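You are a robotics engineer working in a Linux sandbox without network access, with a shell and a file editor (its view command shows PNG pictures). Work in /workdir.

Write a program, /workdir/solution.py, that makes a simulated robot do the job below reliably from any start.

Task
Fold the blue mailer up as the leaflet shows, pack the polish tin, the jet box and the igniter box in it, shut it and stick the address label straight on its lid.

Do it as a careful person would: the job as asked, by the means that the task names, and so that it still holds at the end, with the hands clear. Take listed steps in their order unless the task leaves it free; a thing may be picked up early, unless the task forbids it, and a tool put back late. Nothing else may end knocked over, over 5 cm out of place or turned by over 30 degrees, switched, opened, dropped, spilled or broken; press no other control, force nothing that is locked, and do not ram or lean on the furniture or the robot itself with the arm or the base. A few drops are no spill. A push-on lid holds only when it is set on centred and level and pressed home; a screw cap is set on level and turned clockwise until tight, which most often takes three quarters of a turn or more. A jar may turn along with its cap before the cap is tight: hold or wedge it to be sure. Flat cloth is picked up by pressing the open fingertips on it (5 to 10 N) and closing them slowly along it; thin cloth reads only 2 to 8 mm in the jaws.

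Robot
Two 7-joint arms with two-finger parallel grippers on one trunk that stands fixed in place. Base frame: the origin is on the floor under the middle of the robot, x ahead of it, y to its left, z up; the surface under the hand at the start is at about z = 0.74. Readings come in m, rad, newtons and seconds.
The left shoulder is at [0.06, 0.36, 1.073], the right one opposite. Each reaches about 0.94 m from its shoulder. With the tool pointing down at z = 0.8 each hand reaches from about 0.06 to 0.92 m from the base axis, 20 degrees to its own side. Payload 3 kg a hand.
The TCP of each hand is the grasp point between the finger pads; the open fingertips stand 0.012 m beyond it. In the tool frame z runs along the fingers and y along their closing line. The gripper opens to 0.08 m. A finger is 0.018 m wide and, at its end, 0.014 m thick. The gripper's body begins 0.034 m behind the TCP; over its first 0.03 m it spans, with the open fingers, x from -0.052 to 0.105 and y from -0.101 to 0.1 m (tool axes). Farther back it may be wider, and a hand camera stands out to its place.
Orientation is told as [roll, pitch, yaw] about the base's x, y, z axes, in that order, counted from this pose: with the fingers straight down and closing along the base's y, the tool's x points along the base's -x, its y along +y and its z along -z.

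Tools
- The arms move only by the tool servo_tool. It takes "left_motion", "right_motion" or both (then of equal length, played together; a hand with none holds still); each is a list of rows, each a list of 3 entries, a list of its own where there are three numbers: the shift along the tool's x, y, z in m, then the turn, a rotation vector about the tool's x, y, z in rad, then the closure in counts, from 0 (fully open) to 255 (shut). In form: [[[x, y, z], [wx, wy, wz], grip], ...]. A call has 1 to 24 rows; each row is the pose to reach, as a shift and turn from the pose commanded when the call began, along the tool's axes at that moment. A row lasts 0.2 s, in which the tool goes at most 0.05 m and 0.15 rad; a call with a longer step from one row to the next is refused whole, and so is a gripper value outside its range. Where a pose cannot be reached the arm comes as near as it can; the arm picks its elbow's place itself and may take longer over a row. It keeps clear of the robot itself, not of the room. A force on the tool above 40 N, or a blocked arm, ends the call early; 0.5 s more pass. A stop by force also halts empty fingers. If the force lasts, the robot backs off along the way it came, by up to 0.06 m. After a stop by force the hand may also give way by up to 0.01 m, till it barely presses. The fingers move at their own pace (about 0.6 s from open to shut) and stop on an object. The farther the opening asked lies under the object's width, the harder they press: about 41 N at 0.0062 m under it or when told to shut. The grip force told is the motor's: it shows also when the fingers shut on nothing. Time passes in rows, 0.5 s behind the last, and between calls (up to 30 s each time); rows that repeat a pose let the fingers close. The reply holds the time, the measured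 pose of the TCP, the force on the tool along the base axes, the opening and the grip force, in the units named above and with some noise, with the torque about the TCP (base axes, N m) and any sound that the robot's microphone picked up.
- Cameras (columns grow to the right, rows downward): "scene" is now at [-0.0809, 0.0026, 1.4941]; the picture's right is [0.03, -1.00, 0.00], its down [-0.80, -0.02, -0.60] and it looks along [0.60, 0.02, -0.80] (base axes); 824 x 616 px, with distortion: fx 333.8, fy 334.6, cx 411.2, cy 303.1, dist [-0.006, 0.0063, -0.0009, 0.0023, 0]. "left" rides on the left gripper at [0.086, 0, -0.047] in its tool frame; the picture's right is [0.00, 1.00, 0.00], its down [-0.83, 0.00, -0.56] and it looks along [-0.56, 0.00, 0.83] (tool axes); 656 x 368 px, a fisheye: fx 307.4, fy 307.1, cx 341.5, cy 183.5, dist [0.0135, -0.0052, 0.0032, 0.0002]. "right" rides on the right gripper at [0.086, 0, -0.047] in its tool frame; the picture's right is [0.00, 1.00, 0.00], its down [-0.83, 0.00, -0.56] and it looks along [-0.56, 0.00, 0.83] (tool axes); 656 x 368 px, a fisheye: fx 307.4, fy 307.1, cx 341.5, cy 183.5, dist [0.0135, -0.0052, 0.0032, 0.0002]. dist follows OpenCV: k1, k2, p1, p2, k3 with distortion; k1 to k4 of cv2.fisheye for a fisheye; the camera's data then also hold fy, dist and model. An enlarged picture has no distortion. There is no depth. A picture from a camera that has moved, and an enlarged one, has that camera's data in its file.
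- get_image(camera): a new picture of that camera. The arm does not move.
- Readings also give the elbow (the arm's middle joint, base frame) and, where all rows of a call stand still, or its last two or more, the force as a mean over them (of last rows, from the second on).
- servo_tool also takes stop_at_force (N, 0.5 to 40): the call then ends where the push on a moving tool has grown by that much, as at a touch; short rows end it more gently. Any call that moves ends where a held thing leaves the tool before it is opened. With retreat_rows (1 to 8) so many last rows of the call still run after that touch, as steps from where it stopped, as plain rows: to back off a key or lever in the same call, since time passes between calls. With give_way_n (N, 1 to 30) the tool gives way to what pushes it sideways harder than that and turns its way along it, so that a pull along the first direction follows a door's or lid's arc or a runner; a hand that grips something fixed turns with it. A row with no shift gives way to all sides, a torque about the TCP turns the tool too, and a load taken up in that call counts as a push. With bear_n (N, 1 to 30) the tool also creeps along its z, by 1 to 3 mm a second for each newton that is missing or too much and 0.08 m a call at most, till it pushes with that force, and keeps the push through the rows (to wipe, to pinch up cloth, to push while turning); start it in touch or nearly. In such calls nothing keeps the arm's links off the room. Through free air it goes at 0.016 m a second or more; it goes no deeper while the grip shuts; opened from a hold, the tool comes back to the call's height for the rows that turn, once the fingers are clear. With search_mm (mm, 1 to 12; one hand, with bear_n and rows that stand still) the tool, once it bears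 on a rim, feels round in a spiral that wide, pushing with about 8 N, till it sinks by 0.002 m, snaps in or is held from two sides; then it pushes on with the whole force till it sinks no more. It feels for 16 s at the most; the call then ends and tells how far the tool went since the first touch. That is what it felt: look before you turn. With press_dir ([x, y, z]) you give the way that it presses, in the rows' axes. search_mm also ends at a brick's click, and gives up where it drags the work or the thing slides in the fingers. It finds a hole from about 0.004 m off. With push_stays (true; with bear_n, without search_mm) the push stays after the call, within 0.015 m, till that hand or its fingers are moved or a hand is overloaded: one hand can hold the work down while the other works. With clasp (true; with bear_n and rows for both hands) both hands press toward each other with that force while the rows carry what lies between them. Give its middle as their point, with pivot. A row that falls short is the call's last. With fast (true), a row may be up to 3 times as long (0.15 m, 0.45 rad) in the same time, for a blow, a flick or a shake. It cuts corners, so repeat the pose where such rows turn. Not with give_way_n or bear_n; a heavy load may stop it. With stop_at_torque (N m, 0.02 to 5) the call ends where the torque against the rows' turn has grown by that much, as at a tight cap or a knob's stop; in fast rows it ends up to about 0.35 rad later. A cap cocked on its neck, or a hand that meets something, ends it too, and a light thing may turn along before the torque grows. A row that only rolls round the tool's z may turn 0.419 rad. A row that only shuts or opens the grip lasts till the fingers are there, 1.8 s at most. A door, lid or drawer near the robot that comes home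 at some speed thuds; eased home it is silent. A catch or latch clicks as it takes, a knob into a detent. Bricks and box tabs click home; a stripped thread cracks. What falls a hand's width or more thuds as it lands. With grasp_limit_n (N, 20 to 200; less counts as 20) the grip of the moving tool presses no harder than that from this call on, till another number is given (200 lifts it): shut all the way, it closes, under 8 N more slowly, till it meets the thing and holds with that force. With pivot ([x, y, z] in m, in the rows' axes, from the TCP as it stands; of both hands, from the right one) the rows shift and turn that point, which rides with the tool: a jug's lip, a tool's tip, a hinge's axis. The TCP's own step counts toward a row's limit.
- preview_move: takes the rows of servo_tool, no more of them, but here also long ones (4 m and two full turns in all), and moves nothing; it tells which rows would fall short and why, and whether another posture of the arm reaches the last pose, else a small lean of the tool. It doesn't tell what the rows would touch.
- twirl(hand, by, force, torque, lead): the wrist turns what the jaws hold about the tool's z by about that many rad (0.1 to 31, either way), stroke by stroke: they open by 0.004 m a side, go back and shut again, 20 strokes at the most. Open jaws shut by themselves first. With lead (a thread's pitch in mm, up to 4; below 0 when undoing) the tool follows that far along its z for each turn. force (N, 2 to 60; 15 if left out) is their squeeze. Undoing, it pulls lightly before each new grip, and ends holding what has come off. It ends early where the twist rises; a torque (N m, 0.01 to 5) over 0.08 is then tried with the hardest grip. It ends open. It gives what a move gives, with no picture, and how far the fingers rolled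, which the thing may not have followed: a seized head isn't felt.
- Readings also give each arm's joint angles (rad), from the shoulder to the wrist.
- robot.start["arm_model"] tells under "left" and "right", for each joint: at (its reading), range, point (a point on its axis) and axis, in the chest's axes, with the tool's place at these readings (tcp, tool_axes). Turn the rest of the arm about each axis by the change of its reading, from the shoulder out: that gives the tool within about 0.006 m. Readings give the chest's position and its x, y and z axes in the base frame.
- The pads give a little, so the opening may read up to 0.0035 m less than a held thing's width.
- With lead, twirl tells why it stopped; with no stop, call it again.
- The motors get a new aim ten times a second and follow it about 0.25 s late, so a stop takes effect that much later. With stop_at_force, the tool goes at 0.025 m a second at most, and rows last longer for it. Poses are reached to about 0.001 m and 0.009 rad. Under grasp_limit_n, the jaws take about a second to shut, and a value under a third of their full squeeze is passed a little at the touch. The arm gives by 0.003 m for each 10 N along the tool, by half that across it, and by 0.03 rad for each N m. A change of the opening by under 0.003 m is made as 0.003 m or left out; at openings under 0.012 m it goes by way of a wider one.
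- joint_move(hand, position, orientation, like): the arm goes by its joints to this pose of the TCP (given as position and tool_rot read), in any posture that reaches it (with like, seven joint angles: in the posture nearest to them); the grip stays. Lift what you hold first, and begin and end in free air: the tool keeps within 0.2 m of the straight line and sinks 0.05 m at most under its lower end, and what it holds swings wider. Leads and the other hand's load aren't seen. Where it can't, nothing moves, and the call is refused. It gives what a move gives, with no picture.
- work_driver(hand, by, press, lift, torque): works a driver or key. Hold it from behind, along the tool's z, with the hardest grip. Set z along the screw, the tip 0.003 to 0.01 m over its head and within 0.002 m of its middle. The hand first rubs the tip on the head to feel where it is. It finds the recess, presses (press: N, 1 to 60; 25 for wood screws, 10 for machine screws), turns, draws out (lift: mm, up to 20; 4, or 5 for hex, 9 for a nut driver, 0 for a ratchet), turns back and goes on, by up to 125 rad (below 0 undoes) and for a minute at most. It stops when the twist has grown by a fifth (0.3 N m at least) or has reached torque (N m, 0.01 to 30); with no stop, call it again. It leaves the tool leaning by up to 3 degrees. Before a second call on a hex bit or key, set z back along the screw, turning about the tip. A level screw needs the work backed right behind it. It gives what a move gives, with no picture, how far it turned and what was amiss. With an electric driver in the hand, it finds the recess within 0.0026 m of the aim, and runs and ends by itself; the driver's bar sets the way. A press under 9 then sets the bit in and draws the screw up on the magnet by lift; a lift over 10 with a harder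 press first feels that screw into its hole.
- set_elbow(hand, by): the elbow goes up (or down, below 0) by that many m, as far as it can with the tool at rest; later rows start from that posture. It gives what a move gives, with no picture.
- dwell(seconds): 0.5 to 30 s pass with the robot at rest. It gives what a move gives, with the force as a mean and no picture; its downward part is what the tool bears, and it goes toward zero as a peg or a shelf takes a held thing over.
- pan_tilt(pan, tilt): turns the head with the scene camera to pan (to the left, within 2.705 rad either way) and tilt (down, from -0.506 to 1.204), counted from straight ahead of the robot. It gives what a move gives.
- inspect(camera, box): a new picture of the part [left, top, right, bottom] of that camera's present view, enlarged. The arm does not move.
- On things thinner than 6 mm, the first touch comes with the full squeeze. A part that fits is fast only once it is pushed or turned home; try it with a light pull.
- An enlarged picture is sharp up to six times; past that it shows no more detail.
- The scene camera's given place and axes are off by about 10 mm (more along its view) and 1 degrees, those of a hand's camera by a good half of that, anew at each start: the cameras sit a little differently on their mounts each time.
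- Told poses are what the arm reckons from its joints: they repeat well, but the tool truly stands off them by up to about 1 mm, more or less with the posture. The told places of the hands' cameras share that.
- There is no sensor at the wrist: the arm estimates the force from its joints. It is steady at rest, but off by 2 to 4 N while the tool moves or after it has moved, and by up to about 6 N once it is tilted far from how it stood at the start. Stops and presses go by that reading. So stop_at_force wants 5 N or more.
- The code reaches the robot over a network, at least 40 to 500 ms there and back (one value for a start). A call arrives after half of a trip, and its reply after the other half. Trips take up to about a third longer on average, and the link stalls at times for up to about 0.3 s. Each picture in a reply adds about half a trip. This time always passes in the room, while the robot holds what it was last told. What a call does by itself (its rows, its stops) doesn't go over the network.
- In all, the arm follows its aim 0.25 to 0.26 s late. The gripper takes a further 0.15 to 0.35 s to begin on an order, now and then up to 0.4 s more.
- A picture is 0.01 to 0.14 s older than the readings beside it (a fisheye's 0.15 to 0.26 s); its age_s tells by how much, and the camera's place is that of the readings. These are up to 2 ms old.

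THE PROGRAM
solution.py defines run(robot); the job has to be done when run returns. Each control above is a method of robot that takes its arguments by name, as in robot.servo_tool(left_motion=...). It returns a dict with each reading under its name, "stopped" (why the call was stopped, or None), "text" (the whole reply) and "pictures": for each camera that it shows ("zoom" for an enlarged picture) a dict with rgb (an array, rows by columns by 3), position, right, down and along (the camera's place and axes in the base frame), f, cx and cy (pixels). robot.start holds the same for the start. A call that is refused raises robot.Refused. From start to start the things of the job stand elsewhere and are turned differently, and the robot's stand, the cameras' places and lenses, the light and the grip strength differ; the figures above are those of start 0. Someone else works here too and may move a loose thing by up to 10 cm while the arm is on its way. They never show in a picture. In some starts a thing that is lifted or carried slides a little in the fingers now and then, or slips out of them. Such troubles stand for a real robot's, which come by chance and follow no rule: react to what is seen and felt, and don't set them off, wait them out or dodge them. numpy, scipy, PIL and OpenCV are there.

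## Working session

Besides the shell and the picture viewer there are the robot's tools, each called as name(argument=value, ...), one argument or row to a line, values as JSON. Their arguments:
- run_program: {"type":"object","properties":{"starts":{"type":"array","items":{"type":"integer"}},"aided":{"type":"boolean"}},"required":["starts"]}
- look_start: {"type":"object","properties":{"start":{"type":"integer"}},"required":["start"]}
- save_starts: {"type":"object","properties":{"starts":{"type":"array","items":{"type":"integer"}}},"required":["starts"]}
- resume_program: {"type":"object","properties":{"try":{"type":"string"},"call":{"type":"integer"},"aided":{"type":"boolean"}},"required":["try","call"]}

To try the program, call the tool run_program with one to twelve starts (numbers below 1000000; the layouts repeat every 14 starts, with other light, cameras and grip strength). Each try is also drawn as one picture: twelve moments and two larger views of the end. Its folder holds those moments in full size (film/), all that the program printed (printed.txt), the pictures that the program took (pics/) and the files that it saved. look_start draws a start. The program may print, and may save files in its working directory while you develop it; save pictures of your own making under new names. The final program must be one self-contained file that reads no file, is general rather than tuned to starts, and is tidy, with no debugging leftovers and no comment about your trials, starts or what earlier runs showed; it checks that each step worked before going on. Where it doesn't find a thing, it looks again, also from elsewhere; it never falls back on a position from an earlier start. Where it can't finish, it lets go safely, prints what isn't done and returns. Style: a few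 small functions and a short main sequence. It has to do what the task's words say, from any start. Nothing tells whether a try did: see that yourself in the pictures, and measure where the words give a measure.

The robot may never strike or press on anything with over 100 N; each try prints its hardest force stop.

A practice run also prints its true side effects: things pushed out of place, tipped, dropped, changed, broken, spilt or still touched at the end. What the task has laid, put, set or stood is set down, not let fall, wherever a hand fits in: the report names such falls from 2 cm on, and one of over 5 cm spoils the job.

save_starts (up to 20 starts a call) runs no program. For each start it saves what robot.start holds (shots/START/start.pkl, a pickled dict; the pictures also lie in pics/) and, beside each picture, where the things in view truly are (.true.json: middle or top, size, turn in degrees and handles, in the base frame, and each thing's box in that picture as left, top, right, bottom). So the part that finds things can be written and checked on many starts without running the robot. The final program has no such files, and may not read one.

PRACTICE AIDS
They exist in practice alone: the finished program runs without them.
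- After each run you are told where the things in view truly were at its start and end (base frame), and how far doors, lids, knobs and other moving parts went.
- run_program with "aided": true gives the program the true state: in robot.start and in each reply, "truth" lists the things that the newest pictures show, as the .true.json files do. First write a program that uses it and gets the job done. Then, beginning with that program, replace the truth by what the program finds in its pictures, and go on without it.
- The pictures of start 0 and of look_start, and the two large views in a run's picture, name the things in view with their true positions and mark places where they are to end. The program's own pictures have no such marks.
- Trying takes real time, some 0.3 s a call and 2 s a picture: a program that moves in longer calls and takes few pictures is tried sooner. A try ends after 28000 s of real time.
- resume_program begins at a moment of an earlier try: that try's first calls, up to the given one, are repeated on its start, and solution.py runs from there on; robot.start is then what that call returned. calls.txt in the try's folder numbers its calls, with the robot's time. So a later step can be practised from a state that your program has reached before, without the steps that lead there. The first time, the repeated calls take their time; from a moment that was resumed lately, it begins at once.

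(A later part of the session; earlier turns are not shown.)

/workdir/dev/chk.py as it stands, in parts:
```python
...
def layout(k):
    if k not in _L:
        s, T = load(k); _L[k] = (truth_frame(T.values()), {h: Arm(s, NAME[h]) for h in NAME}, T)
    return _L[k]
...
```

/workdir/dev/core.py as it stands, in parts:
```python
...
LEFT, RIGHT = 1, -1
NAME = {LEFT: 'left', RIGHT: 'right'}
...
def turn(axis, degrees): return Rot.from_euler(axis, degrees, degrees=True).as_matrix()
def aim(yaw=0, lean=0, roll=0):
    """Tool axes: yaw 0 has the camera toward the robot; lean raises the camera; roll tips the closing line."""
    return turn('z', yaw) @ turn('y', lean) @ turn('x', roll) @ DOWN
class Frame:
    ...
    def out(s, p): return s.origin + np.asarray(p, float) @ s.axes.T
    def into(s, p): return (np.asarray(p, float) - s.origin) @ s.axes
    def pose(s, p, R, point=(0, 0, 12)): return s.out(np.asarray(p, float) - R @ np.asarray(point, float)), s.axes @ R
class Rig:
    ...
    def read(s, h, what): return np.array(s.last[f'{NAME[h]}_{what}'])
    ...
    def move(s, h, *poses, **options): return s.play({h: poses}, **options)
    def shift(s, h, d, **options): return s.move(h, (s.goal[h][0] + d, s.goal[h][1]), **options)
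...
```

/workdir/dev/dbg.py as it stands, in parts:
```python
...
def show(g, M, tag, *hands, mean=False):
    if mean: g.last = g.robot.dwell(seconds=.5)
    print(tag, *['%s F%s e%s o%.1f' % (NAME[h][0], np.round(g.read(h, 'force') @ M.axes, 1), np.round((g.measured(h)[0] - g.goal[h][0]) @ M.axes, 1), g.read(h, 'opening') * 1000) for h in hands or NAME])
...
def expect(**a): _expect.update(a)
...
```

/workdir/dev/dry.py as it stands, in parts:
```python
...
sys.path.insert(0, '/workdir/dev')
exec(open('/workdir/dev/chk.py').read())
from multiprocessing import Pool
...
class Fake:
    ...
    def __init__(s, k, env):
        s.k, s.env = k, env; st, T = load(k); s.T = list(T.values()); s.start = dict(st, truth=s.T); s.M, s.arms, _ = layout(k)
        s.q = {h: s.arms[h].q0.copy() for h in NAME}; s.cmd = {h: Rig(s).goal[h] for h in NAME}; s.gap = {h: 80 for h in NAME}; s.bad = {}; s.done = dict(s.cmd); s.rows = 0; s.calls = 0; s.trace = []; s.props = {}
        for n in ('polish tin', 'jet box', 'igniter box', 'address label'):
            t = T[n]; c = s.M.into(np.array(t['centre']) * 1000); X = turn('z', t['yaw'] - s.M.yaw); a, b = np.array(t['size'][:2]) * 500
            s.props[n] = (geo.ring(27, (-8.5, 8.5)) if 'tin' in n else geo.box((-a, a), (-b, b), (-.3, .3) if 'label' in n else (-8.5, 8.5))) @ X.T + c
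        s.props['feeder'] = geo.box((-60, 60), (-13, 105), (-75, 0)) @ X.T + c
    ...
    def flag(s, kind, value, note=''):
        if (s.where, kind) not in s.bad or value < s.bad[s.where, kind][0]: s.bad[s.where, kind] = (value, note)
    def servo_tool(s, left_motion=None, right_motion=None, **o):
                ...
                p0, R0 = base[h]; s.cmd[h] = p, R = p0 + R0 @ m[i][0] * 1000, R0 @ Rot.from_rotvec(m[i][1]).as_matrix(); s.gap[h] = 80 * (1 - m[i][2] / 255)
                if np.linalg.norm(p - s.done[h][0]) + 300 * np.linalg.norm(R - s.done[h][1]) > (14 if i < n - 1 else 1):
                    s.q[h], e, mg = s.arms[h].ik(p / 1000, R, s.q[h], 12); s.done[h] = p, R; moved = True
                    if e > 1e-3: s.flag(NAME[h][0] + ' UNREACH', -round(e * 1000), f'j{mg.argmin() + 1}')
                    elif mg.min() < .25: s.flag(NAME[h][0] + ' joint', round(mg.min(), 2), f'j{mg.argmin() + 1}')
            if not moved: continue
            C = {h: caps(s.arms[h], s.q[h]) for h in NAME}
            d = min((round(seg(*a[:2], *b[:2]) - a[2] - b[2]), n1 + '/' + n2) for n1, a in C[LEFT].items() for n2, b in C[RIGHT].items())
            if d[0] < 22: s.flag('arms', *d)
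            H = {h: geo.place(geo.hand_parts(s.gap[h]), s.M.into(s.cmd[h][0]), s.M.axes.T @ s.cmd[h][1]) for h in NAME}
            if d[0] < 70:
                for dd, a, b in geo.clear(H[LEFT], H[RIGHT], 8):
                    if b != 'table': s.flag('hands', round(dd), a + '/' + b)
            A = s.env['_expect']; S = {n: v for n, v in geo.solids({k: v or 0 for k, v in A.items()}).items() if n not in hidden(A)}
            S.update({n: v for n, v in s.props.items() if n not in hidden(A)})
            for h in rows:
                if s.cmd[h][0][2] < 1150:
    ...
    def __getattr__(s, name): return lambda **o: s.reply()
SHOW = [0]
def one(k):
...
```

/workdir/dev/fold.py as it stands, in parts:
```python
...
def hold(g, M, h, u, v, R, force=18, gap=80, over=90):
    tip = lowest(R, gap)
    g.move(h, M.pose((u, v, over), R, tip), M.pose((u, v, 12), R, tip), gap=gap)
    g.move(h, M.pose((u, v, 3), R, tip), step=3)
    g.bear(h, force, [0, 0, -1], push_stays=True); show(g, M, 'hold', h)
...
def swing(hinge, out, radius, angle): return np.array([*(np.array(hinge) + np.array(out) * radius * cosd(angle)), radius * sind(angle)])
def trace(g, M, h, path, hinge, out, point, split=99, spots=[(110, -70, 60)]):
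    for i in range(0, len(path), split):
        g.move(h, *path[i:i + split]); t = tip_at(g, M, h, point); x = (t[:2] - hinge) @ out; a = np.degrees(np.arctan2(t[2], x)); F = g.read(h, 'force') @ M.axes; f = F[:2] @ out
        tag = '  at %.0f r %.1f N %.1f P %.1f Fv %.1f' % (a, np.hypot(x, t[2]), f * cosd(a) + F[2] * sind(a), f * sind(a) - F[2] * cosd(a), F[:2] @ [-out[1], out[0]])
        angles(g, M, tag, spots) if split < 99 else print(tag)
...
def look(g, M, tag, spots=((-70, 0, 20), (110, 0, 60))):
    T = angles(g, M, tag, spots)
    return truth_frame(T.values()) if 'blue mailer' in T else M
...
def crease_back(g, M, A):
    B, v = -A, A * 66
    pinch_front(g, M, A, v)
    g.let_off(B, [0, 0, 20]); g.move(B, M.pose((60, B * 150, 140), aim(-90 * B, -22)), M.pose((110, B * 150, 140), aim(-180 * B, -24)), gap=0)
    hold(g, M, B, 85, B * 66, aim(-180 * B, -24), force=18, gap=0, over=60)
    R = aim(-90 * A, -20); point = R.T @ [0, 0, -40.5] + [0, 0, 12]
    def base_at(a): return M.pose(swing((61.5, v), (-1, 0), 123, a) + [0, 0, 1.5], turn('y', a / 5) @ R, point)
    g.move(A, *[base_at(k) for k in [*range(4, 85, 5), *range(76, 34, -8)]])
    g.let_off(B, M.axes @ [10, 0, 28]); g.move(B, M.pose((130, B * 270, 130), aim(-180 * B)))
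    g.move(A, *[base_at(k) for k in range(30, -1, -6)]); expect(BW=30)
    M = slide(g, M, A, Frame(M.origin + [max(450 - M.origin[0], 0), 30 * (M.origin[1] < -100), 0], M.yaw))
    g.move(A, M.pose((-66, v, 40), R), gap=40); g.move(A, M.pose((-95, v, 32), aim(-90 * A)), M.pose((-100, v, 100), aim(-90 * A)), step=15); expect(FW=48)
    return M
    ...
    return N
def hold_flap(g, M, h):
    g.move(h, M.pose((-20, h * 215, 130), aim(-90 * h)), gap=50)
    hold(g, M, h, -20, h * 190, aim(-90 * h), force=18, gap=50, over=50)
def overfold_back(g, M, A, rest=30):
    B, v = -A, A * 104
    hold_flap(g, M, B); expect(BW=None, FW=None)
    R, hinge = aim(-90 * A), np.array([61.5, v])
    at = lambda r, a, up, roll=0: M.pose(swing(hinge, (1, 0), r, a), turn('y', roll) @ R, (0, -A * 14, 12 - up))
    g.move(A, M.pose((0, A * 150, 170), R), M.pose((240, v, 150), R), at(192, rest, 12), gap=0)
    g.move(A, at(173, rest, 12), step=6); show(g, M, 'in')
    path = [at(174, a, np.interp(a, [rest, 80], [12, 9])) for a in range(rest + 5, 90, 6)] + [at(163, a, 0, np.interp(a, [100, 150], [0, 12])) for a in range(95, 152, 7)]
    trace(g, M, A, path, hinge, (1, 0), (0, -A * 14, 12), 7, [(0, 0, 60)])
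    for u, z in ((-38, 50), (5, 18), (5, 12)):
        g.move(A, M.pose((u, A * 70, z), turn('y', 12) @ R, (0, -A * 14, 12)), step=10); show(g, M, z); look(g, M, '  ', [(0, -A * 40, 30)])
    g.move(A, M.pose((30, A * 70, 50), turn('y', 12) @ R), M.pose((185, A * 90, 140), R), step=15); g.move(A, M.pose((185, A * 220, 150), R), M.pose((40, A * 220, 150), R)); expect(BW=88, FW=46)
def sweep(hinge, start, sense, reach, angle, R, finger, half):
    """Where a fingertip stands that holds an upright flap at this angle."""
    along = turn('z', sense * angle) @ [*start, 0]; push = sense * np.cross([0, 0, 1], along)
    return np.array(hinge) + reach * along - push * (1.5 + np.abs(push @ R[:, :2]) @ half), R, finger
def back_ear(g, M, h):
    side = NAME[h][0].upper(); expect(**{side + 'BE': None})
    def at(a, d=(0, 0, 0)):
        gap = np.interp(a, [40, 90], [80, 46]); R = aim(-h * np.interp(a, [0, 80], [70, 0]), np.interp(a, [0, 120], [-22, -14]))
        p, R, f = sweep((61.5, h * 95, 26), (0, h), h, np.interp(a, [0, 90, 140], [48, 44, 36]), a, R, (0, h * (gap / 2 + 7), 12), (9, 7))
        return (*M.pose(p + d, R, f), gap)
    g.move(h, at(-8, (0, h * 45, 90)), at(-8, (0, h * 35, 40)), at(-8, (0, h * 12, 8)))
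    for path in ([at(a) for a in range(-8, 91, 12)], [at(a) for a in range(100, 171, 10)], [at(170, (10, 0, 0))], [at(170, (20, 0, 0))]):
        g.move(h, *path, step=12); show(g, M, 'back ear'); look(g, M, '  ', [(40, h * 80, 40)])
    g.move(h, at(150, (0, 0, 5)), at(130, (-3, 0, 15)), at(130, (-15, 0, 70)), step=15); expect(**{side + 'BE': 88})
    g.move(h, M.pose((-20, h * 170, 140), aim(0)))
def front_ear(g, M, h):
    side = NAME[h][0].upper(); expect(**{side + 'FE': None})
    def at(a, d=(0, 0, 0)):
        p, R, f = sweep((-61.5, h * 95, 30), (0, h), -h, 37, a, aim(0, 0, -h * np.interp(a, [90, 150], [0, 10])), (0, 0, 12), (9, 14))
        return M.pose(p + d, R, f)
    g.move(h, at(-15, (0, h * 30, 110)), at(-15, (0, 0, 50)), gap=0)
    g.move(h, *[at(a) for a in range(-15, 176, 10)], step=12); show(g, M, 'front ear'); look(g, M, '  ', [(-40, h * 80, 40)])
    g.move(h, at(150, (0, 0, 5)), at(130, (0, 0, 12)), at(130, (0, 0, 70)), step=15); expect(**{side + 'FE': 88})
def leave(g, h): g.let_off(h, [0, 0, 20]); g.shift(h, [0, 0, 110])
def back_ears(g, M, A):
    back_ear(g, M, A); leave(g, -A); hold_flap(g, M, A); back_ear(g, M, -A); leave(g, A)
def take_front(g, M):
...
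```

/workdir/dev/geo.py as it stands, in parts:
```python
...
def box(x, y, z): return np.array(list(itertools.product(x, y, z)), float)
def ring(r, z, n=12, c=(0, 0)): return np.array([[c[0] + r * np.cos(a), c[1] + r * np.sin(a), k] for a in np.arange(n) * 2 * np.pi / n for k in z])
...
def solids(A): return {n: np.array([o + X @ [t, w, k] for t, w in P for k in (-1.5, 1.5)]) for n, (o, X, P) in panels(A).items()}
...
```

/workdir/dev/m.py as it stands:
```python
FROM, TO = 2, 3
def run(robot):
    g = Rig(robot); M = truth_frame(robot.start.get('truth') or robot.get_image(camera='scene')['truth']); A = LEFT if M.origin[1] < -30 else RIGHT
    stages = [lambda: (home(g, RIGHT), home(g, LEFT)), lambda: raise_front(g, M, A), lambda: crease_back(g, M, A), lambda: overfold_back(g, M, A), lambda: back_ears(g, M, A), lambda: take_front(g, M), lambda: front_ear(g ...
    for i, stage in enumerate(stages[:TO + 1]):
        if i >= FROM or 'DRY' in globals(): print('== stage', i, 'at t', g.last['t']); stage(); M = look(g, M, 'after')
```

View /workdir/a.png

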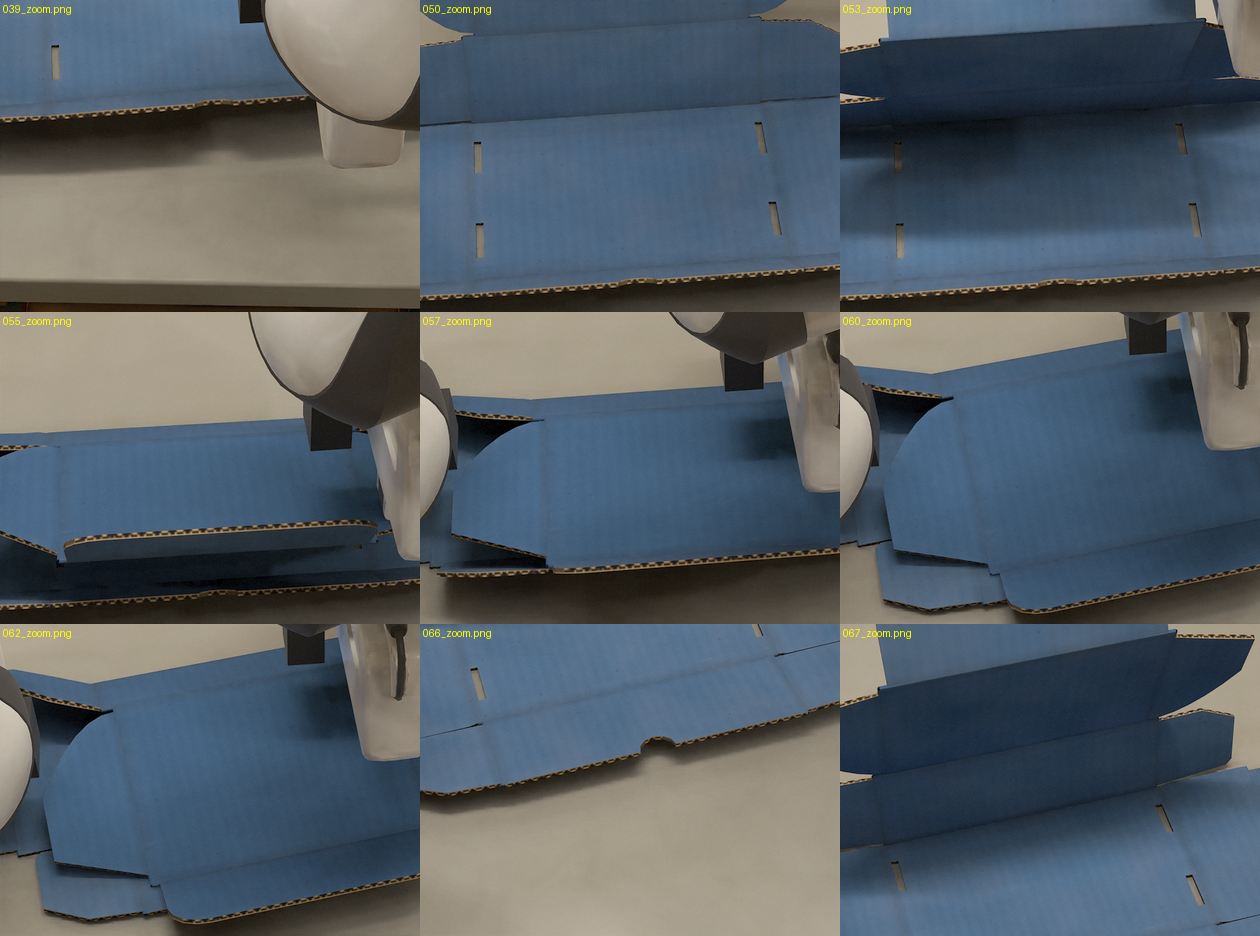

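```bash
cd /workdir
python3 - <<'E'
import re
s=open('dev/fold.py').read()
a=s.index('def hold_flap'); b=s.index('def sweep')
s=s[:a]+'''def hold_flap(g, M, h):
    g.move(h, M.pose((-10, h * 215, 130), aim(-90 * h)), gap=50)
    hold(g, M, h, -10, h * 205, aim(-90 * h), force=18, gap=50, over=50)
def overfold_back(g, M, A, rest=29, top=140):
    B, v = -A, A * 30
    hold_flap(g, M, B); expect(BW=None)
    R, hinge, point = aim(0, -10), np.array([61.5, v]), (9, 0, 12)
    def at(a, back=0): return M.pose(swing(hinge, (1, 0), 238, a) + [back, 0, 0] + swing((0, 0), (1, 0), -22, max(a, 90)), R, point)
    g.move(A, M.pose((100, v, 210), R), M.pose((290, v, 180), R, point), at(rest, 25), gap=0)
    trace(g, M, A, [at(a) for a in range(rest, top + 1, 4)], hinge, (1, 0), point, 9, [(30, A * 90, 60)])
    g.move(A, *[at(a) for a in range(top - 8, 60, -8)], at(64, 25)); g.shift(A, [0, 0, 70]); expect(BW=70)
    g.move(A, M.pose((100, A * 220, 260), aim(-45 * A)), M.pose((20, A * 220, 170), aim(-70 * A)))
'''+s[b:]
s=s.replace("Frame(M.origin + [max(450 - M.origin[0], 0), 30 * (M.origin[1] < -100), 0], M.yaw)","Frame([np.clip(M.origin[0], 470, 500), M.origin[1] + 30 * (M.origin[1] < -100), M.origin[2]], M.yaw)")
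open('dev/fold.py','w').write(s)
E
./mk dev/fold.py dev/m.py; python3 dev/dry.py
```

```text
<lambda>:216>raise_front:143 r joint 0.24 j4 in 0
<lambda>:216>overfold_back:179 l UNREACH -19 j4 in 1,8
<lambda>:216>overfold_back:180>trace:120 l joint 0.01 j4 in 8,1
<lambda>:216>overfold_back:180>trace:120 l UNREACH -523 j2 in 1,8
<lambda>:216>overfold_back:180>trace:120 arms -22 w/w in 8,1
<lambda>:216>overfold_back:181 l UNREACH -519 j2 in 1,8
<lambda>:216>overfold_back:181 arms -17 w/w in 8,1
<lambda>:216>overfold_back:182 l UNREACH -516 j2 in 8,1
overfold_back:176>hold_flap:173>hold:114 l shank-/polish tin 2  in 4
<lambda>:216>raise_front:144>hold:113 r joint 0.21 j4 in 8
<lambda>:216>crease_back:157 r joint 0.23 j4 in 8
overfold_back:176>hold_flap:173>hold:114 r cam/feeder 0  in 8
calls, rows (40, 286)
```

```bash
cd /workdir; cat > dev/t.py <<'E'
exec(open('/workdir/dev/chk.py').read())
ims=[]
for k in range(14):
    M,arms,T=layout(k); im=np.full((330,520,3),255,np.uint8)
    px=lambda P:np.round(np.stack([260-P[...,1]/2.4,330-(P[...,0]-150)/2.4],-1)).astype(np.int32)
    for n,v in geo.solids({}).items(): cv2.fillConvexPoly(im,cv2.convexHull(px(M.out(v))),(220,160,90))
    for n,col in (('spares board',(90,140,90)),('polish tin',(90,0,0)),('jet box',(0,200,0)),('igniter box',(0,0,220)),('feeder',(60,60,60)),('address label',(200,200,200))):
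        t=T.get('address label' if n=='feeder' else n)
        if not t: continue
        c=np.array(t['centre'])*1000; X=turn('z',t['yaw']); a,b=np.array(t['size'][:2])*500
        P=(geo.box((-60,60),(-13,105),(0,)) if n=='feeder' else geo.ring(27,(0,)) if 'tin' in n else geo.box((-a,a),(-b,b),(0,)))@X.T+c
        cv2.fillConvexPoly(im,cv2.convexHull(px(P)),col)
    e=M.origin[0]-155
    cv2.line(im,tuple(px(np.array([e,600]))),tuple(px(np.array([e,-600]))),(0,0,0))
    for y in (360,0,-360): cv2.circle(im,tuple(px(np.array([480,y]))),3,(0,0,0),-1)
    cv2.putText(im,str(k),(5,25),0,.8,(0,0,0),2); cv2.rectangle(im,(0,0),(519,329),(0,0,0)); ims.append(im[40:])
    cv2.putText(ims[-1],str(k),(5,25),0,.8,(0,0,0),2)
ims.append(ims[0]*0)
cv2.imwrite('/workdir/a.png',np.vstack([np.hstack(ims[i:i+3]) for i in range(0,15,3)]))
E
python3 dev/t.py
```

```text
(no output)
```

View /workdir/a.png

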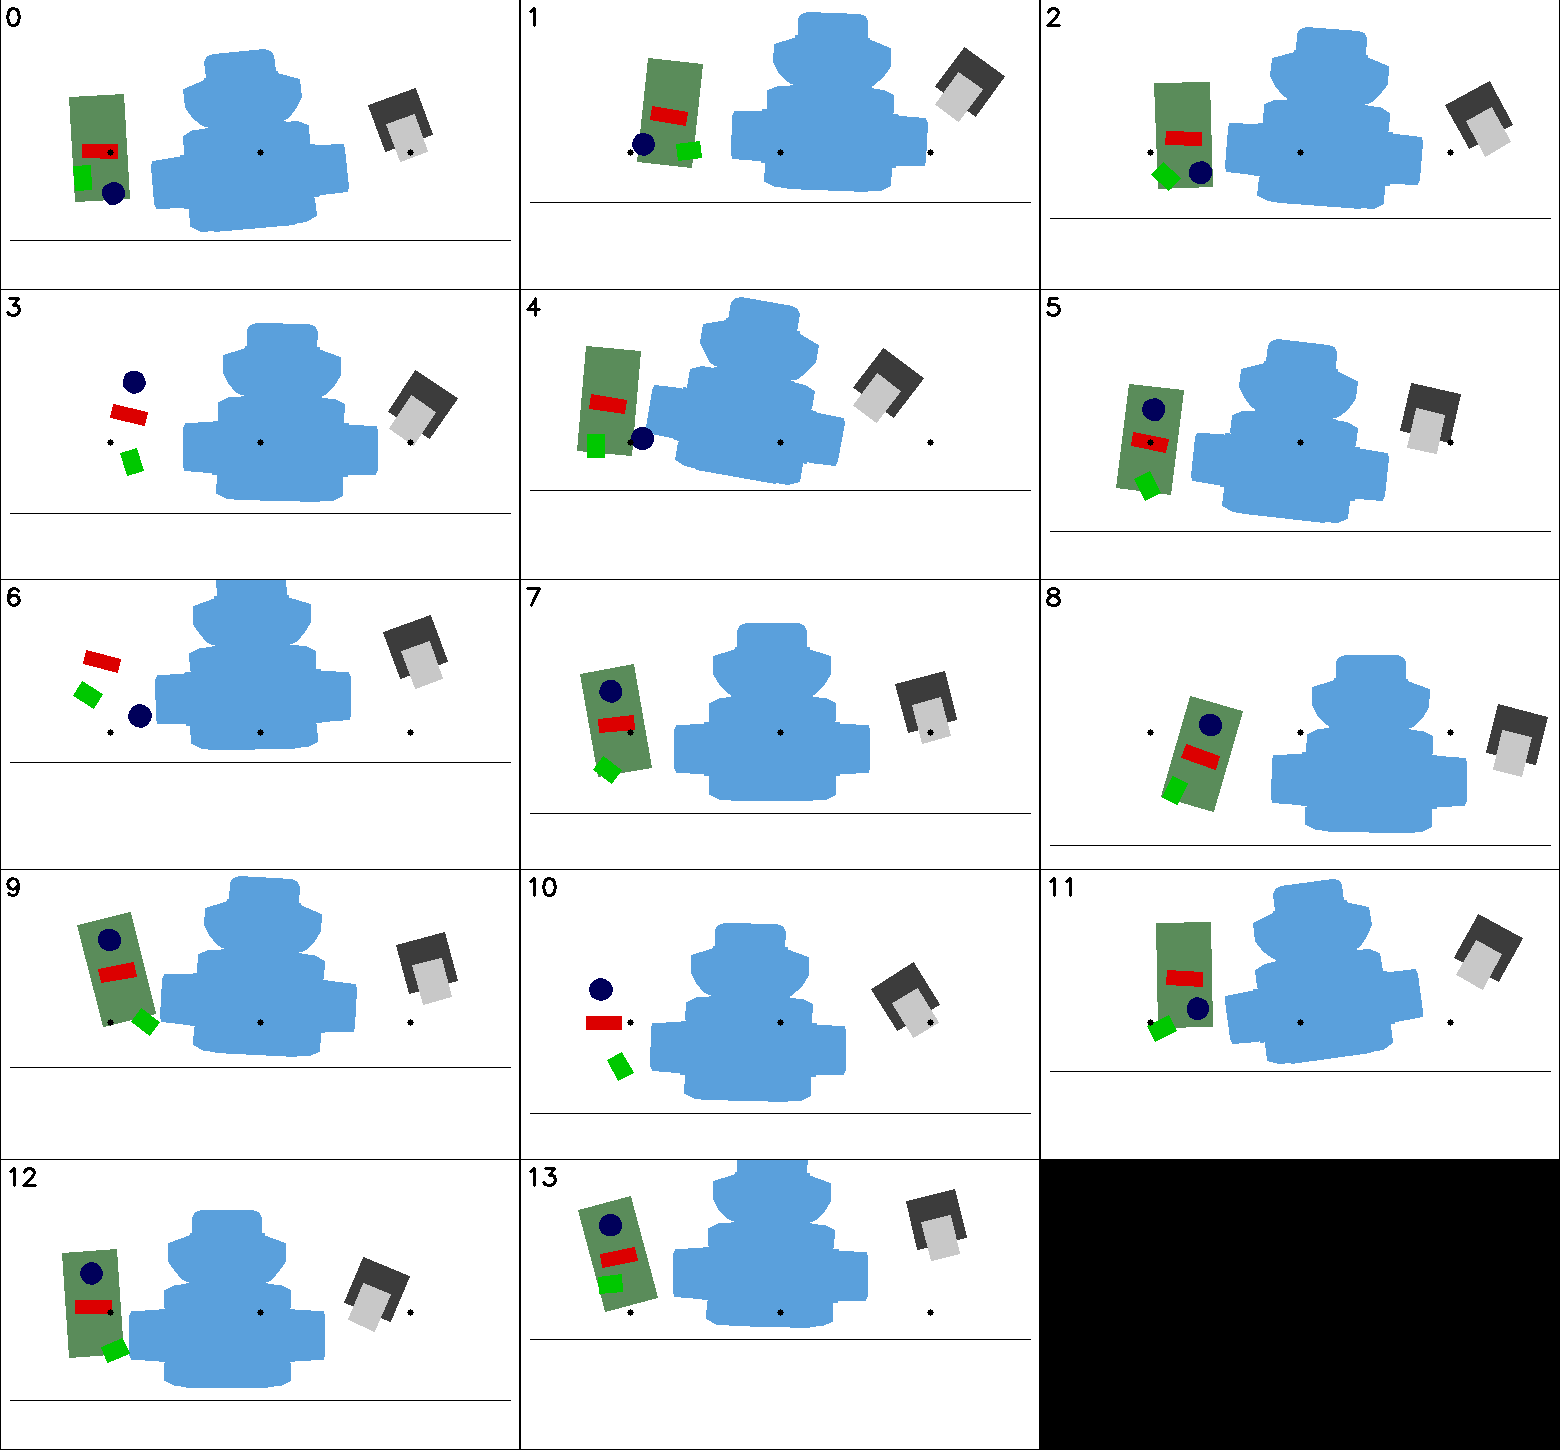

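```bash
cd /workdir; python3 - <<'E'
s=open('dev/fold.py').read()
a=s.index('def hold_flap'); b=s.index('def sweep')
s=s[:a]+'''def hold_flap(g, M, h, u, v, gap=0):
    g.move(h, M.pose((u, v + h * 20, 140), aim(-90 * h)), gap=gap)
    hold(g, M, h, u, v, aim(-90 * h), force=18, gap=gap, over=70)
def overfold_back(g, M, rest=29, top=140):
    h, v = RIGHT, -45
    hold_flap(g, M, LEFT, 20, 197, 30); expect(BW=None)
    R, hinge, point = aim(0, -10), np.array([61.5, v]), (9, 0, 12)
    def at(a, back=0): return M.pose(swing(hinge, (1, 0), 238, a) + [back, 0, 0] + swing((0, 0), (1, 0), -22, max(a, 90)), R, point)
    g.move(h, M.pose((100, v, 210), R), M.pose((290, v, 180), R, point), at(rest, 25), gap=0)
    trace(g, M, h, [at(a) for a in range(rest, top + 1, 4)], hinge, (1, 0), point, 9, [(30, 60, 40)])
    g.move(h, *[at(a) for a in range(top - 8, 60, -8)], at(64, 25)); g.shift(h, [0, 0, 70]); expect(BW=70)
    g.move(h, M.pose((100, -220, 260), aim(45)), M.pose((20, -220, 170), aim(70)))
'''+s[b:]
a=s.index('def back_ear('); b=s.index('def front_ear')
s=s[:a]+'''def back_ear(g, M, h):
    side = NAME[h][0].upper(); expect(**{side + 'BE': None})
    def at(a, d=(0, 0, 0)):
        gap = np.interp(a, [40, 90], [80, 46]); R = aim(-h * np.interp(a, [0, 80], [70, 0]), np.interp(a, [0, 120], [-18, -8]))
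        p, R, f = sweep((np.interp(a, [0, 40, 90, 150], [76, 68, 74, 82]), h * 95, 26), (0, h), h, np.interp(a, [0, 90, 140], [48, 44, 38]), a, R, (0, h * (gap / 2 + 7), 12), (9, 7))
        return (*M.pose(p + d, R, f), gap)
    g.move(h, at(-8, (0, h * 45, 90)), at(-8, (0, h * 35, 40)), at(-8, (0, h * 12, 8)))
    for path in ([at(a) for a in range(-8, 45, 12)], [at(a) for a in range(52, 91, 12)], [at(a) for a in range(100, 141, 10)], [at(a) for a in range(150, 171, 10)], [at(170, (10, 0, 0))]):
        g.move(h, *path, step=12); show(g, M, 'back ear', h); look(g, M, '  ', [(50, h * 40, 40)])
    g.move(h, at(150, (0, 0, 5)), at(130, (-3, 0, 15)), at(130, (-15, 0, 70)), step=15); expect(**{side + 'BE': 88})
    g.move(h, M.pose((-20, h * 170, 140), aim(0)))
'''+s[b:]
s=s.replace("def back_ears(g, M, A):\n    back_ear(g, M, A); leave(g, -A); hold_flap(g, M, A); back_ear(g, M, -A); leave(g, A)",
"def back_ears(g, M):\n    back_ear(g, M, RIGHT); leave(g, LEFT); hold_flap(g, M, RIGHT, -35, -174); back_ear(g, M, LEFT); leave(g, RIGHT)")
s=s.replace("np.clip(M.origin[0], 470, 500)","np.clip(M.origin[0], 455, 490)")
open('dev/fold.py','w').write(s)
m=open('dev/m.py').read().replace('overfold_back(g, M, A)','overfold_back(g, M)').replace('back_ears(g, M, A)','back_ears(g, M)').replace('2, 3\n','2, 4\n')
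open('dev/m.py','w').write(m)
E
./mk dev/fold.py dev/m.py; python3 dev/dry.py 0 1 3 4 8 11 12 13
```

```text
<lambda>:216>raise_front:143 r joint 0.24 j4 in 0
<lambda>:216>back_ears:208>back_ear:195 r block/lid -20  in 0,1,3,4,8,11,12,13
<lambda>:216>back_ears:208>back_ear:195 r shank+/BW -4  in 0,1,3,4,8,11,12,13
<lambda>:216>back_ears:208>back_ear:195 r shank-/BW -4  in 0,1,3,4,8,11,12,13
<lambda>:216>back_ears:208>back_ear:195 r body/RLW 1  in 0,1,3,4,8,11,12,13
<lambda>:216>back_ears:208>back_ear:195 r body/lid 1  in 0,1,3,4,8,11,12,13
<lambda>:216>back_ears:208>back_ear:195 r shank+/lid 2  in 0,1,3,4,8,11,12,13
<lambda>:216>back_ears:208>back_ear:195 r shank-/lid 2  in 0,1,3,4,8,11,12,13
<lambda>:216>back_ears:208>back_ear:196 r block/lid 0  in 0,1,3,4,8,11,12,13
<lambda>:216>back_ears:208>back_ear:195 arms -12 w/w in 3,1,11,0
<lambda>:216>back_ears:208>back_ear:195 l block/lid -20  in 0,1,3,4,8,11,12,13
<lambda>:216>back_ears:208>back_ear:195 l shank+/BW -4  in 0,1,3,4,8,11,12,13
<lambda>:216>back_ears:208>back_ear:195 l shank-/BW -4  in 0,1,3,4,8,11,12,13
<lambda>:216>back_ears:208>back_ear:195 l body/LLW 1  in 0,1,3,4,8,11,12,13
<lambda>:216>back_ears:208>back_ear:195 l body/lid 1  in 0,1,3,4,8,11,12,13
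<lambda>:216>back_ears:208>back_ear:195 l shank+/lid 2  in 0,1,3,4,8,11,12,13
<lambda>:216>back_ears:208>back_ear:195 l shank-/lid 2  in 0,1,3,4,8,11,12,13
<lambda>:216>back_ears:208>back_ear:196 arms -6 w/w in 3,1,11,0
<lambda>:216>back_ears:208>back_ear:196 l block/lid 0  in 0,1,3,4,8,11,12,13
<lambda>:216>raise_front:144>hold:113 r joint 0.21 j4 in 8
<lambda>:216>crease_back:157 r joint 0.23 j4 in 8
<lambda>:216>overfold_back:180>trace:120 r joint 0.08 j4 in 8
<lambda>:216>overfold_back:181 r joint 0.12 j4 in 8
<lambda>:216>back_ears:208>hold_flap:172 r joint 0.22 j4 in 8
back_ears:208>hold_flap:173>hold:113 r joint 0.21 j4 in 8
calls, rows (64, 407)
```

```bash
cd /workdir; python3 - <<'E'
s=open('dev/fold.py').read()
s=s.replace("np.interp(a, [0, 120], [-18, -8]))","np.interp(a, [0, 120], [-18, -10]), -h * np.interp(a, [60, 120], [0, 10]))")
s=s.replace('''def hold_flap(g, M, h, u, v, gap=0):
    g.move(h, M.pose((u, v + h * 20, 140), aim(-90 * h)), gap=gap)
    hold(g, M, h, u, v, aim(-90 * h), force=18, gap=gap, over=70)''','''def hold_flap(g, M, h, u, v, gap=0, lean=0):
    g.move(h, M.pose((u, v + h * 20, 140), aim(-90 * h)), gap=gap)
    hold(g, M, h, u, v, aim(-90 * h, lean), force=18, gap=gap, over=70)''').replace("RIGHT, -35, -174)","RIGHT, -35, -168, 0, -6)")
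open('dev/fold.py','w').write(s)
E
./mk dev/fold.py dev/m.py; python3 dev/dry.py 0 1 3 4 8 11 12 13 | grep -v 'lid\|shank./BW\|body/.LW'
```

```text
<lambda>:216>raise_front:143 r joint 0.24 j4 in 0
<lambda>:216>back_ears:208>back_ear:195 arms -11 w/w in 3,1,8,0,11
<lambda>:216>back_ears:208>back_ear:196 arms -4 w/w in 3,1,0,11,8
<lambda>:216>raise_front:144>hold:113 r joint 0.21 j4 in 8
<lambda>:216>crease_back:157 r joint 0.23 j4 in 8
<lambda>:216>overfold_back:180>trace:120 r joint 0.08 j4 in 8
<lambda>:216>overfold_back:181 r joint 0.12 j4 in 8
<lambda>:216>back_ears:208>back_ear:197 r joint 0.24 j4 in 8
<lambda>:216>back_ears:208>hold_flap:172 r joint 0.19 j4 in 8
back_ears:208>hold_flap:173>hold:113 r joint 0.18 j4 in 8
<lambda>:216>back_ears:208>leave:206 r joint 0.18 j4 in 8
calls, rows (64, 407)
```

```bash
cd /workdir; python3 - <<'E'
s=open('dev/dry.py').read()
s=s.replace("if d[0] < 22: s.flag('arms', *d)","if d[0] < 22: s.flag('arms', d[0], d[1] + (' %s %s' % (s.q[LEFT].round(1), s.q[RIGHT].round(1)) + str([s.M.into(s.cmd[h][0]).round() for h in NAME]) + str([s.M.into(np.array(C[h]['w'][:2])).round().tolist() for h in NAME]) if VERB else ''))").replace("SHOW = [0]","SHOW = [0]; import os; VERB = os.environ.get('V')")
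open('dev/dry.py','w').write(s)
E
V=1 python3 dev/dry.py 0 | grep arms
```

```text
<lambda>:216>back_ears:208>back_ear:195 arms 7 w/w [ 1.1  0.6 -0.4  2.3  1.1  0.2 -0.2] [ 0.8  0.4 -0.1  2.5  0.8  0.2 -1.8][array([55., 36., 43.]), array([ -35., -160.,   16.])][[[-69.0, 71.0, 228.0], [-53.0, -10.0, 245.0]], [[-125.0, -180.0, 222.0], [-105.0, -98.0, 231.0]]] in 0
<lambda>:216>back_ears:208>back_ear:196 arms 10 w/w [ 1.1  0.5 -0.4  2.3  1.1  0.2 -0.2] [ 0.8  0.4 -0.1  2.5  0.8  0.2 -1.8][array([49., 41., 48.]), array([ -35., -160.,   16.])][[[-75.0, 77.0, 233.0], [-59.0, -5.0, 250.0]], [[-125.0, -180.0, 222.0], [-105.0, -98.0, 231.0]]] in 0
```

resume_program(
  try="050_start0",
  call=13,
  aided=true,
)

```text
start 0: the program ran to its end; ended at 123 s after 72 calls; force stops 0; side effects: none; picture: runs/052_start0/film.png
truly, at the start (base frame, m): blue mailer middle [0.424, 0.026, 0.741], turned -85.0 degrees; polish tin middle [0.383, 0.353, 0.757], turned -48.0 degrees; blue mailer inside top [0.428, 0.027, 0.743], turned -85.0 degrees; jet box middle [0.42, 0.427, 0.757], turned 4.0 degrees; igniter box middle [0.484, 0.385, 0.757], turned -91.0 degrees; address label middle [0.516, -0.352, 0.815], turned -70.0 degrees; spares board middle [0.492, 0.386, 0.744], turned -87.0 degrees; blue mailer back wall middle [0.517, 0.034, 0.741], turned to -0.0 degrees (shut 90.0, open 0.0); blue mailer right back ear middle [0.526, -0.088, 0.741], turned to 0.0 degrees (shut 90.0, open 0.0); blue mailer right outer wall middle [0.435, -0.103, 0.741], turned to 0.0 degrees (shut 90.0, open 0.0); blue mailer right wall top middle [0.438, -0.138, 0.741], turned to 0.0 degrees (shut 90.0, open 0.0); blue mailer right lid wing middle [0.618, -0.069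, 0.741], turned to 0.0 degrees (shut 90.0, open 0.0); blue mailer lid middle [0.608, 0.041, 0.741], turned to -0.0 degrees (shut 90.0, open 0.0); blue mailer right inner wall middle [0.44, -0.172, 0.741], turned to 0.0 degrees (shut 90.0, open 0.0); blue mailer front wall middle [0.332, 0.019, 0.741], turned to 0.0 degrees (shut 90.0, open 0.0); blue mailer right front ear middle [0.343, -0.103, 0.741], turned to -0.0 degrees (shut 90.0, open 0.0)
truly, at the end (base frame, m): blue mailer middle [0.459, 0.025, 0.742], turned -85.0 degrees; polish tin middle [0.383, 0.353, 0.757], turned -48.0 degrees; blue mailer inside top [0.463, 0.025, 0.743], turned -85.0 degrees; jet box middle [0.42, 0.427, 0.757], turned 4.0 degrees; igniter box middle [0.484, 0.385, 0.757], turned -91.0 degrees; address label middle [0.516, -0.352, 0.815], turned -70.0 degrees; blue mailer right front ear middle [0.39, -0.104, 0.765], turned to -0.0 degrees (shut 90.0, open 0.0); blue mailer right wall top middle [0.474, -0.139, 0.742], turned to -0.8 degrees (shut 90.0, open 0.0); blue mailer right outer wall middle [0.471, -0.104, 0.742], turned to 0.0 degrees (shut 90.0, open 0.0); blue mailer right inner wall middle [0.477, -0.173, 0.742], turned to 1.0 degrees (shut 90.0, open 0.0); blue mailer left front ear middle [0.367, 0.139, 0.765], turned to 0.5 degrees (shut 90.0, open 0.0); blue mailer left wall top middle [0.443, 0.189, 0.742], turned to -0.4 degrees (shut 90.0, open 0.0); blue mailer left inner wall middle [0.44, 0.223, 0.742], turned to 0.4 degrees (shut 90.0, open 0.0); blue mailer right back ear middle [0.532, -0.064, 0.782], turned to 89.4 degrees (shut 90.0, open 0.0); blue mailer left outer wall middle [0.446, 0.154, 0.742], turned to 0.0 degrees (shut 90.0, open 0.0);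 blue mailer left back ear middle [0.531, 0.155, 0.761], turned to -1.5 degrees (shut 90.0, open 0.0)
truly, parts that move: blue mailer back wall turns from 90 (shut) to 0 (open) degrees: -0 at the start, -0 to 70.6 on the way, 42.6 at the end; blue mailer right back ear turns from 90 (shut) to 0 (open) degrees: 0 at the start, 0 to 171.5 on the way, 89.4 at the end; blue mailer right outer wall turns from 90 (shut) to 0 (open) degrees: 0 at the start, -0.1 to 0.3 on the way, 0 at the end; blue mailer right wall top turns from 90 (shut) to 0 (open) degrees: 0 at the start, -0.8 to 0 on the way, -0.8 at the end; blue mailer right lid wing turns from 90 (shut) to 0 (open) degrees: 0 at the start, 0 to 0 on the way, 0 at the end; blue mailer lid turns from 90 (shut) to 0 (open) degrees: -0 at the start, -0.3 to 8.6 on the way, -0.2 at the end; blue mailer right inner wall turns from 90 (shut) to 0 (open) degrees: 0 at the start, 0 to 1 on the way, 1 at the end; blue mailer front wall turns from 90 (shut) to 0 (open) degrees: 0 at the start, 0 to 89.3 on the way, 50.9 at the end
== stage 2 at t 24.3
pinched l F[ 1.  -1.4 20.8] e[0. 0. 0.] o79.8 r F[ 0.8  3.  -0.2] e[-0.4  0.5  0.1] o2.9
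hold l F[-7.1  2.4 16.9] e[0. 0. 0.] o0.0
after [33. -4.  2.] y1 t0 FW=51.1
== stage 3 at t 53.3
hold l F[-5.2  2.5 16.7] e[0. 0. 0.] o30.0
  at 58 r 218.8 N 0.8 P 1.9 Fv 0.2 [-3.  0.  2.] y-1 t0 lid=5.2 TF=1.5
  at 97 r 215.9 N -0.0 P 3.4 Fv -0.5 [-3.  0.  2.] y-1 t0 lid=8.6 TF=2.6
  at 133 r 216.3 N -0.9 P 2.0 Fv -0.0 [-3.  0.  2.] y-1 t0 FW=51.0 lid=8.4 TF=2.6
  at 137 r 216.9 N -0.6 P 2.1 Fv 0.4 [-3.  0.  2.] y-1 t0 FW=51.0 lid=8.3 TF=2.6
after [-3.  0.  2.] y-1 t0
== stage 4 at t 80.8
back ear r F[ 1.  -1.6  0.1] e[-0.8 -1.6 -0.5] o80.0
   [0. 0. 2.] y0 t0 BW=70.6 RBE=43.6
back ear r F[ 0.3 -1.8 -0.1] e[-0.3 -1.4 -0.1] o47.5
   [0. 0. 2.] y0 t0 BW=66.4 RBE=84.9
back ear r F[-1.3 -1.8  1.1] e[-1.  -1.7 -0.1] o47.5
   [0. 0. 2.] y0 t0 BW=51.5 RBE=139.6
back ear r F[-1.9  0.5  0. ] e[-0.7 -1.1  0.1] o47.3
   [ 1. -0.  2.] y0 t0 BW=46.2 RBE=165.7
back ear r F[-0.4 -0.6  0. ] e[-0.5 -1.4  0.7] o47.3
   [ 1. -0.  2.] y0 t0 BW=42.3 RBE=171.5
hold r F[ 0.6 -1.3 21.1] e[0. 0. 0.] o0.0
back ear l F[-0.2 -0.2 -0.1] e[0.5 1.  0.6] o79.6
   [ 1. -0.  2.] y0 t0 BW=42.6 LBE=-1.5 RIW=0.8 RWT=-0.7
back ear l F[-1.7 -0.4 -1.3] e[-0.1  0.2  0.7] o47.6
   [ 1. -0.  2.] y0 t0 BW=42.6 LBE=-1.5 RBE=89.4 RIW=0.9 RWT=-0.7
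back ear l F[-0.7  0.2 -0.3] e[-0.3  0.8  0.1] o47.6
   [ 1. -0.  2.] y0 t0 BW=42.6 LBE=-1.5 RBE=89.4 RIW=0.9 RWT=-0.7
back ear l F[-1.  -0.1 -0.1] e[-0.5  1.4  0.3] o47.6
   [ 1. -0.  2.] y0 t0 BW=42.6 LBE=-1.5 RBE=89.4 RIW=0.9 RWT=-0.8
back ear l F[-1.  -0.6  0.7] e[0.1 0.7 1. ] o47.6
   [ 1. -0.  2.] y0 t0 BW=42.6 LBE=-1.5 RBE=89.4 RIW=0.9 RWT=-0.8
after [ 1. -0.  2.] y0 t0 LBE=-1.5 RBE=89.4 RIW=1.0 RWT=-0.8
```

```bash
cd /workdir; ls runs/052_start0/pics/*.png | xargs -n1 basename | tr '\n' ' '; ./mont last 'pics/*zoom.png' 3 420 7,8,9,10,11,12,13,14,20
```

```text
038_scene.png 039_zoom.png 040_zoom.png 049_zoom.png 051_zoom.png 054_zoom.png 056_zoom.png 061_zoom.png 062_zoom.png 065_zoom.png 068_zoom.png 070_zoom.png 072_zoom.png 074_zoom.png 088_zoom.png 091_zoom.png 093_zoom.png 095_zoom.png 097_zoom.png 103_zoom.png 104_zoom.png Traceback (most recent call last):
  File "/workdir/./mont", line 9, in <module>
    if a[4] and ',' in a[4]: fs=[fs[int(i)] for i in a[4].split(',') if i]
                                 ~~^^^^^^^^
IndexError: list index out of range
```

View /workdir/a.png

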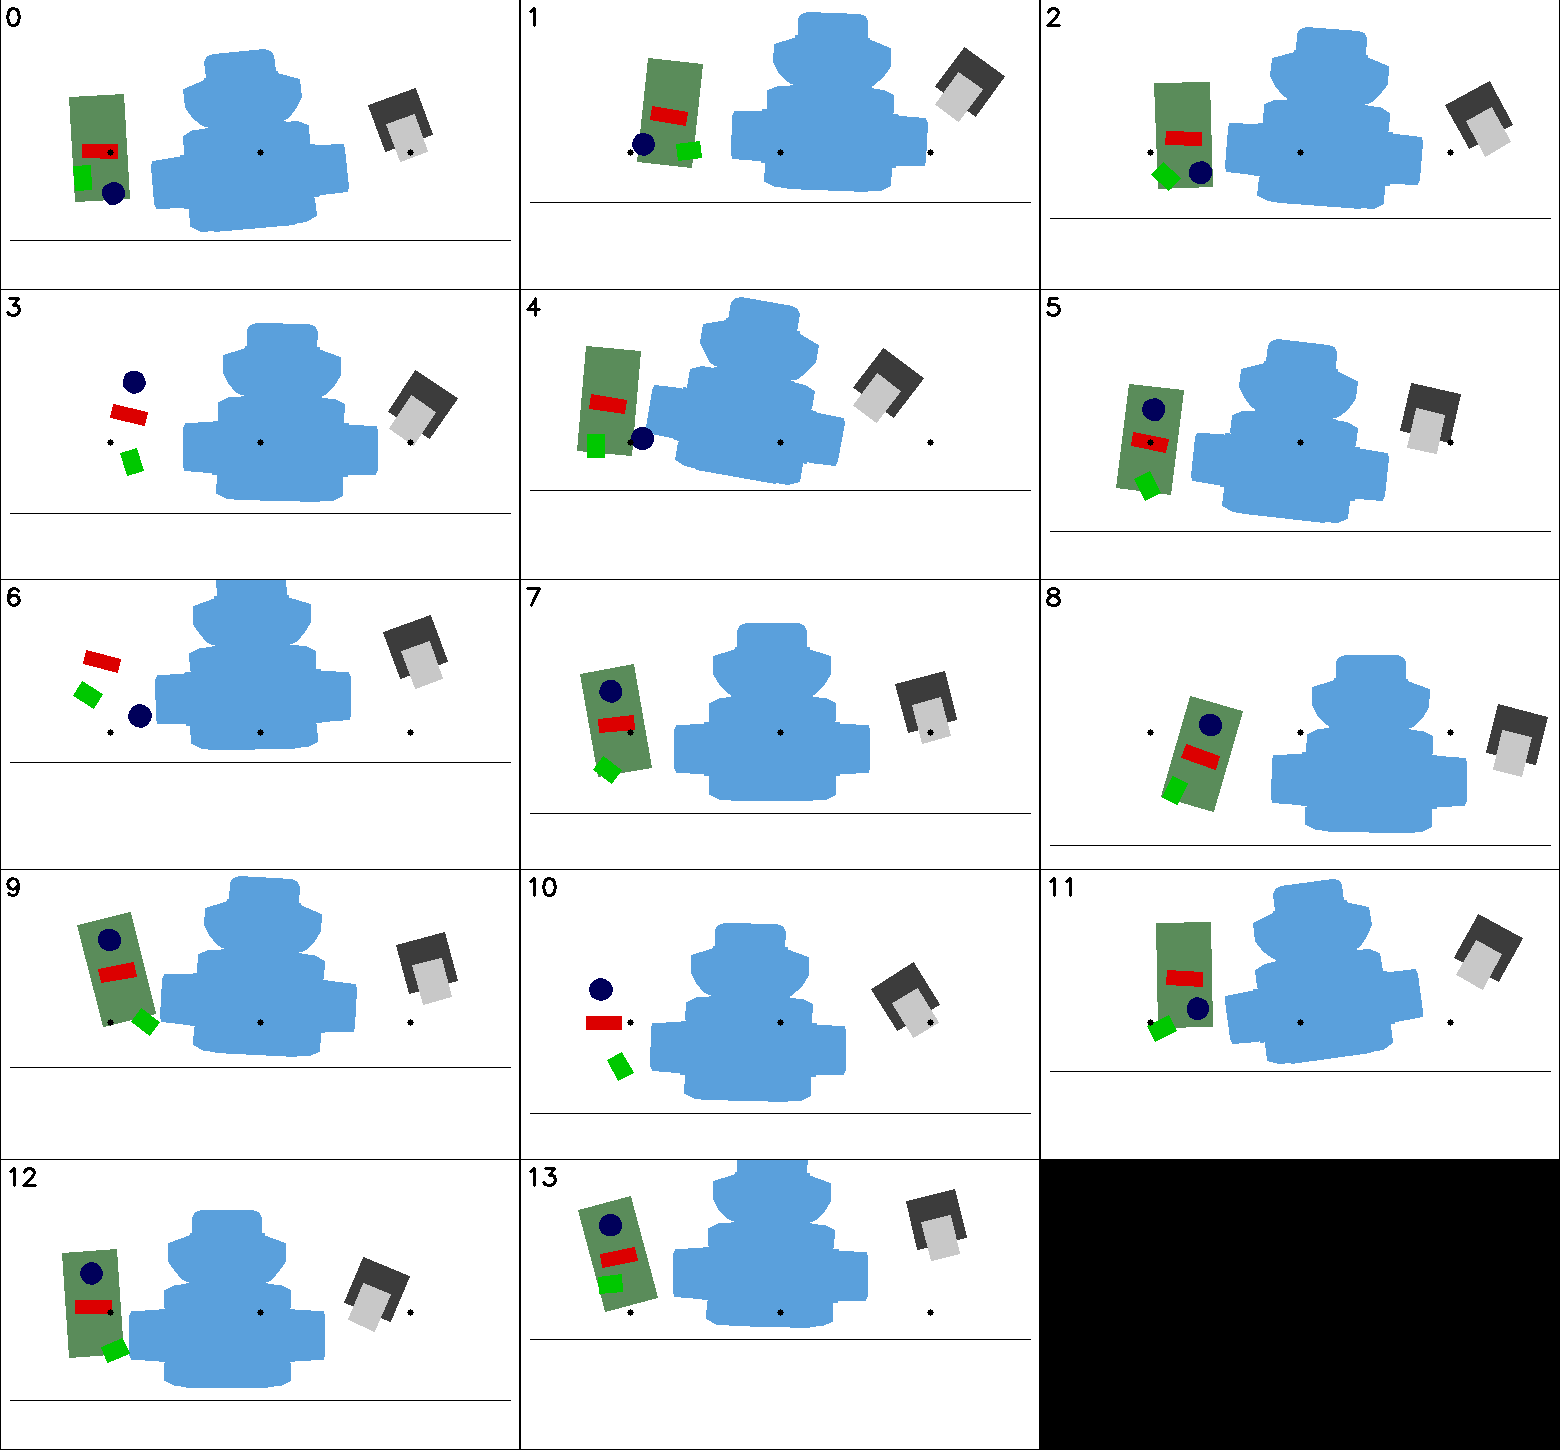

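```bash
cd /workdir; ./mont last 'pics/*zoom.png' 3 380 5,7,8,9,12,19
```

```text
runs/052_start0 6 (1140, 564)
```

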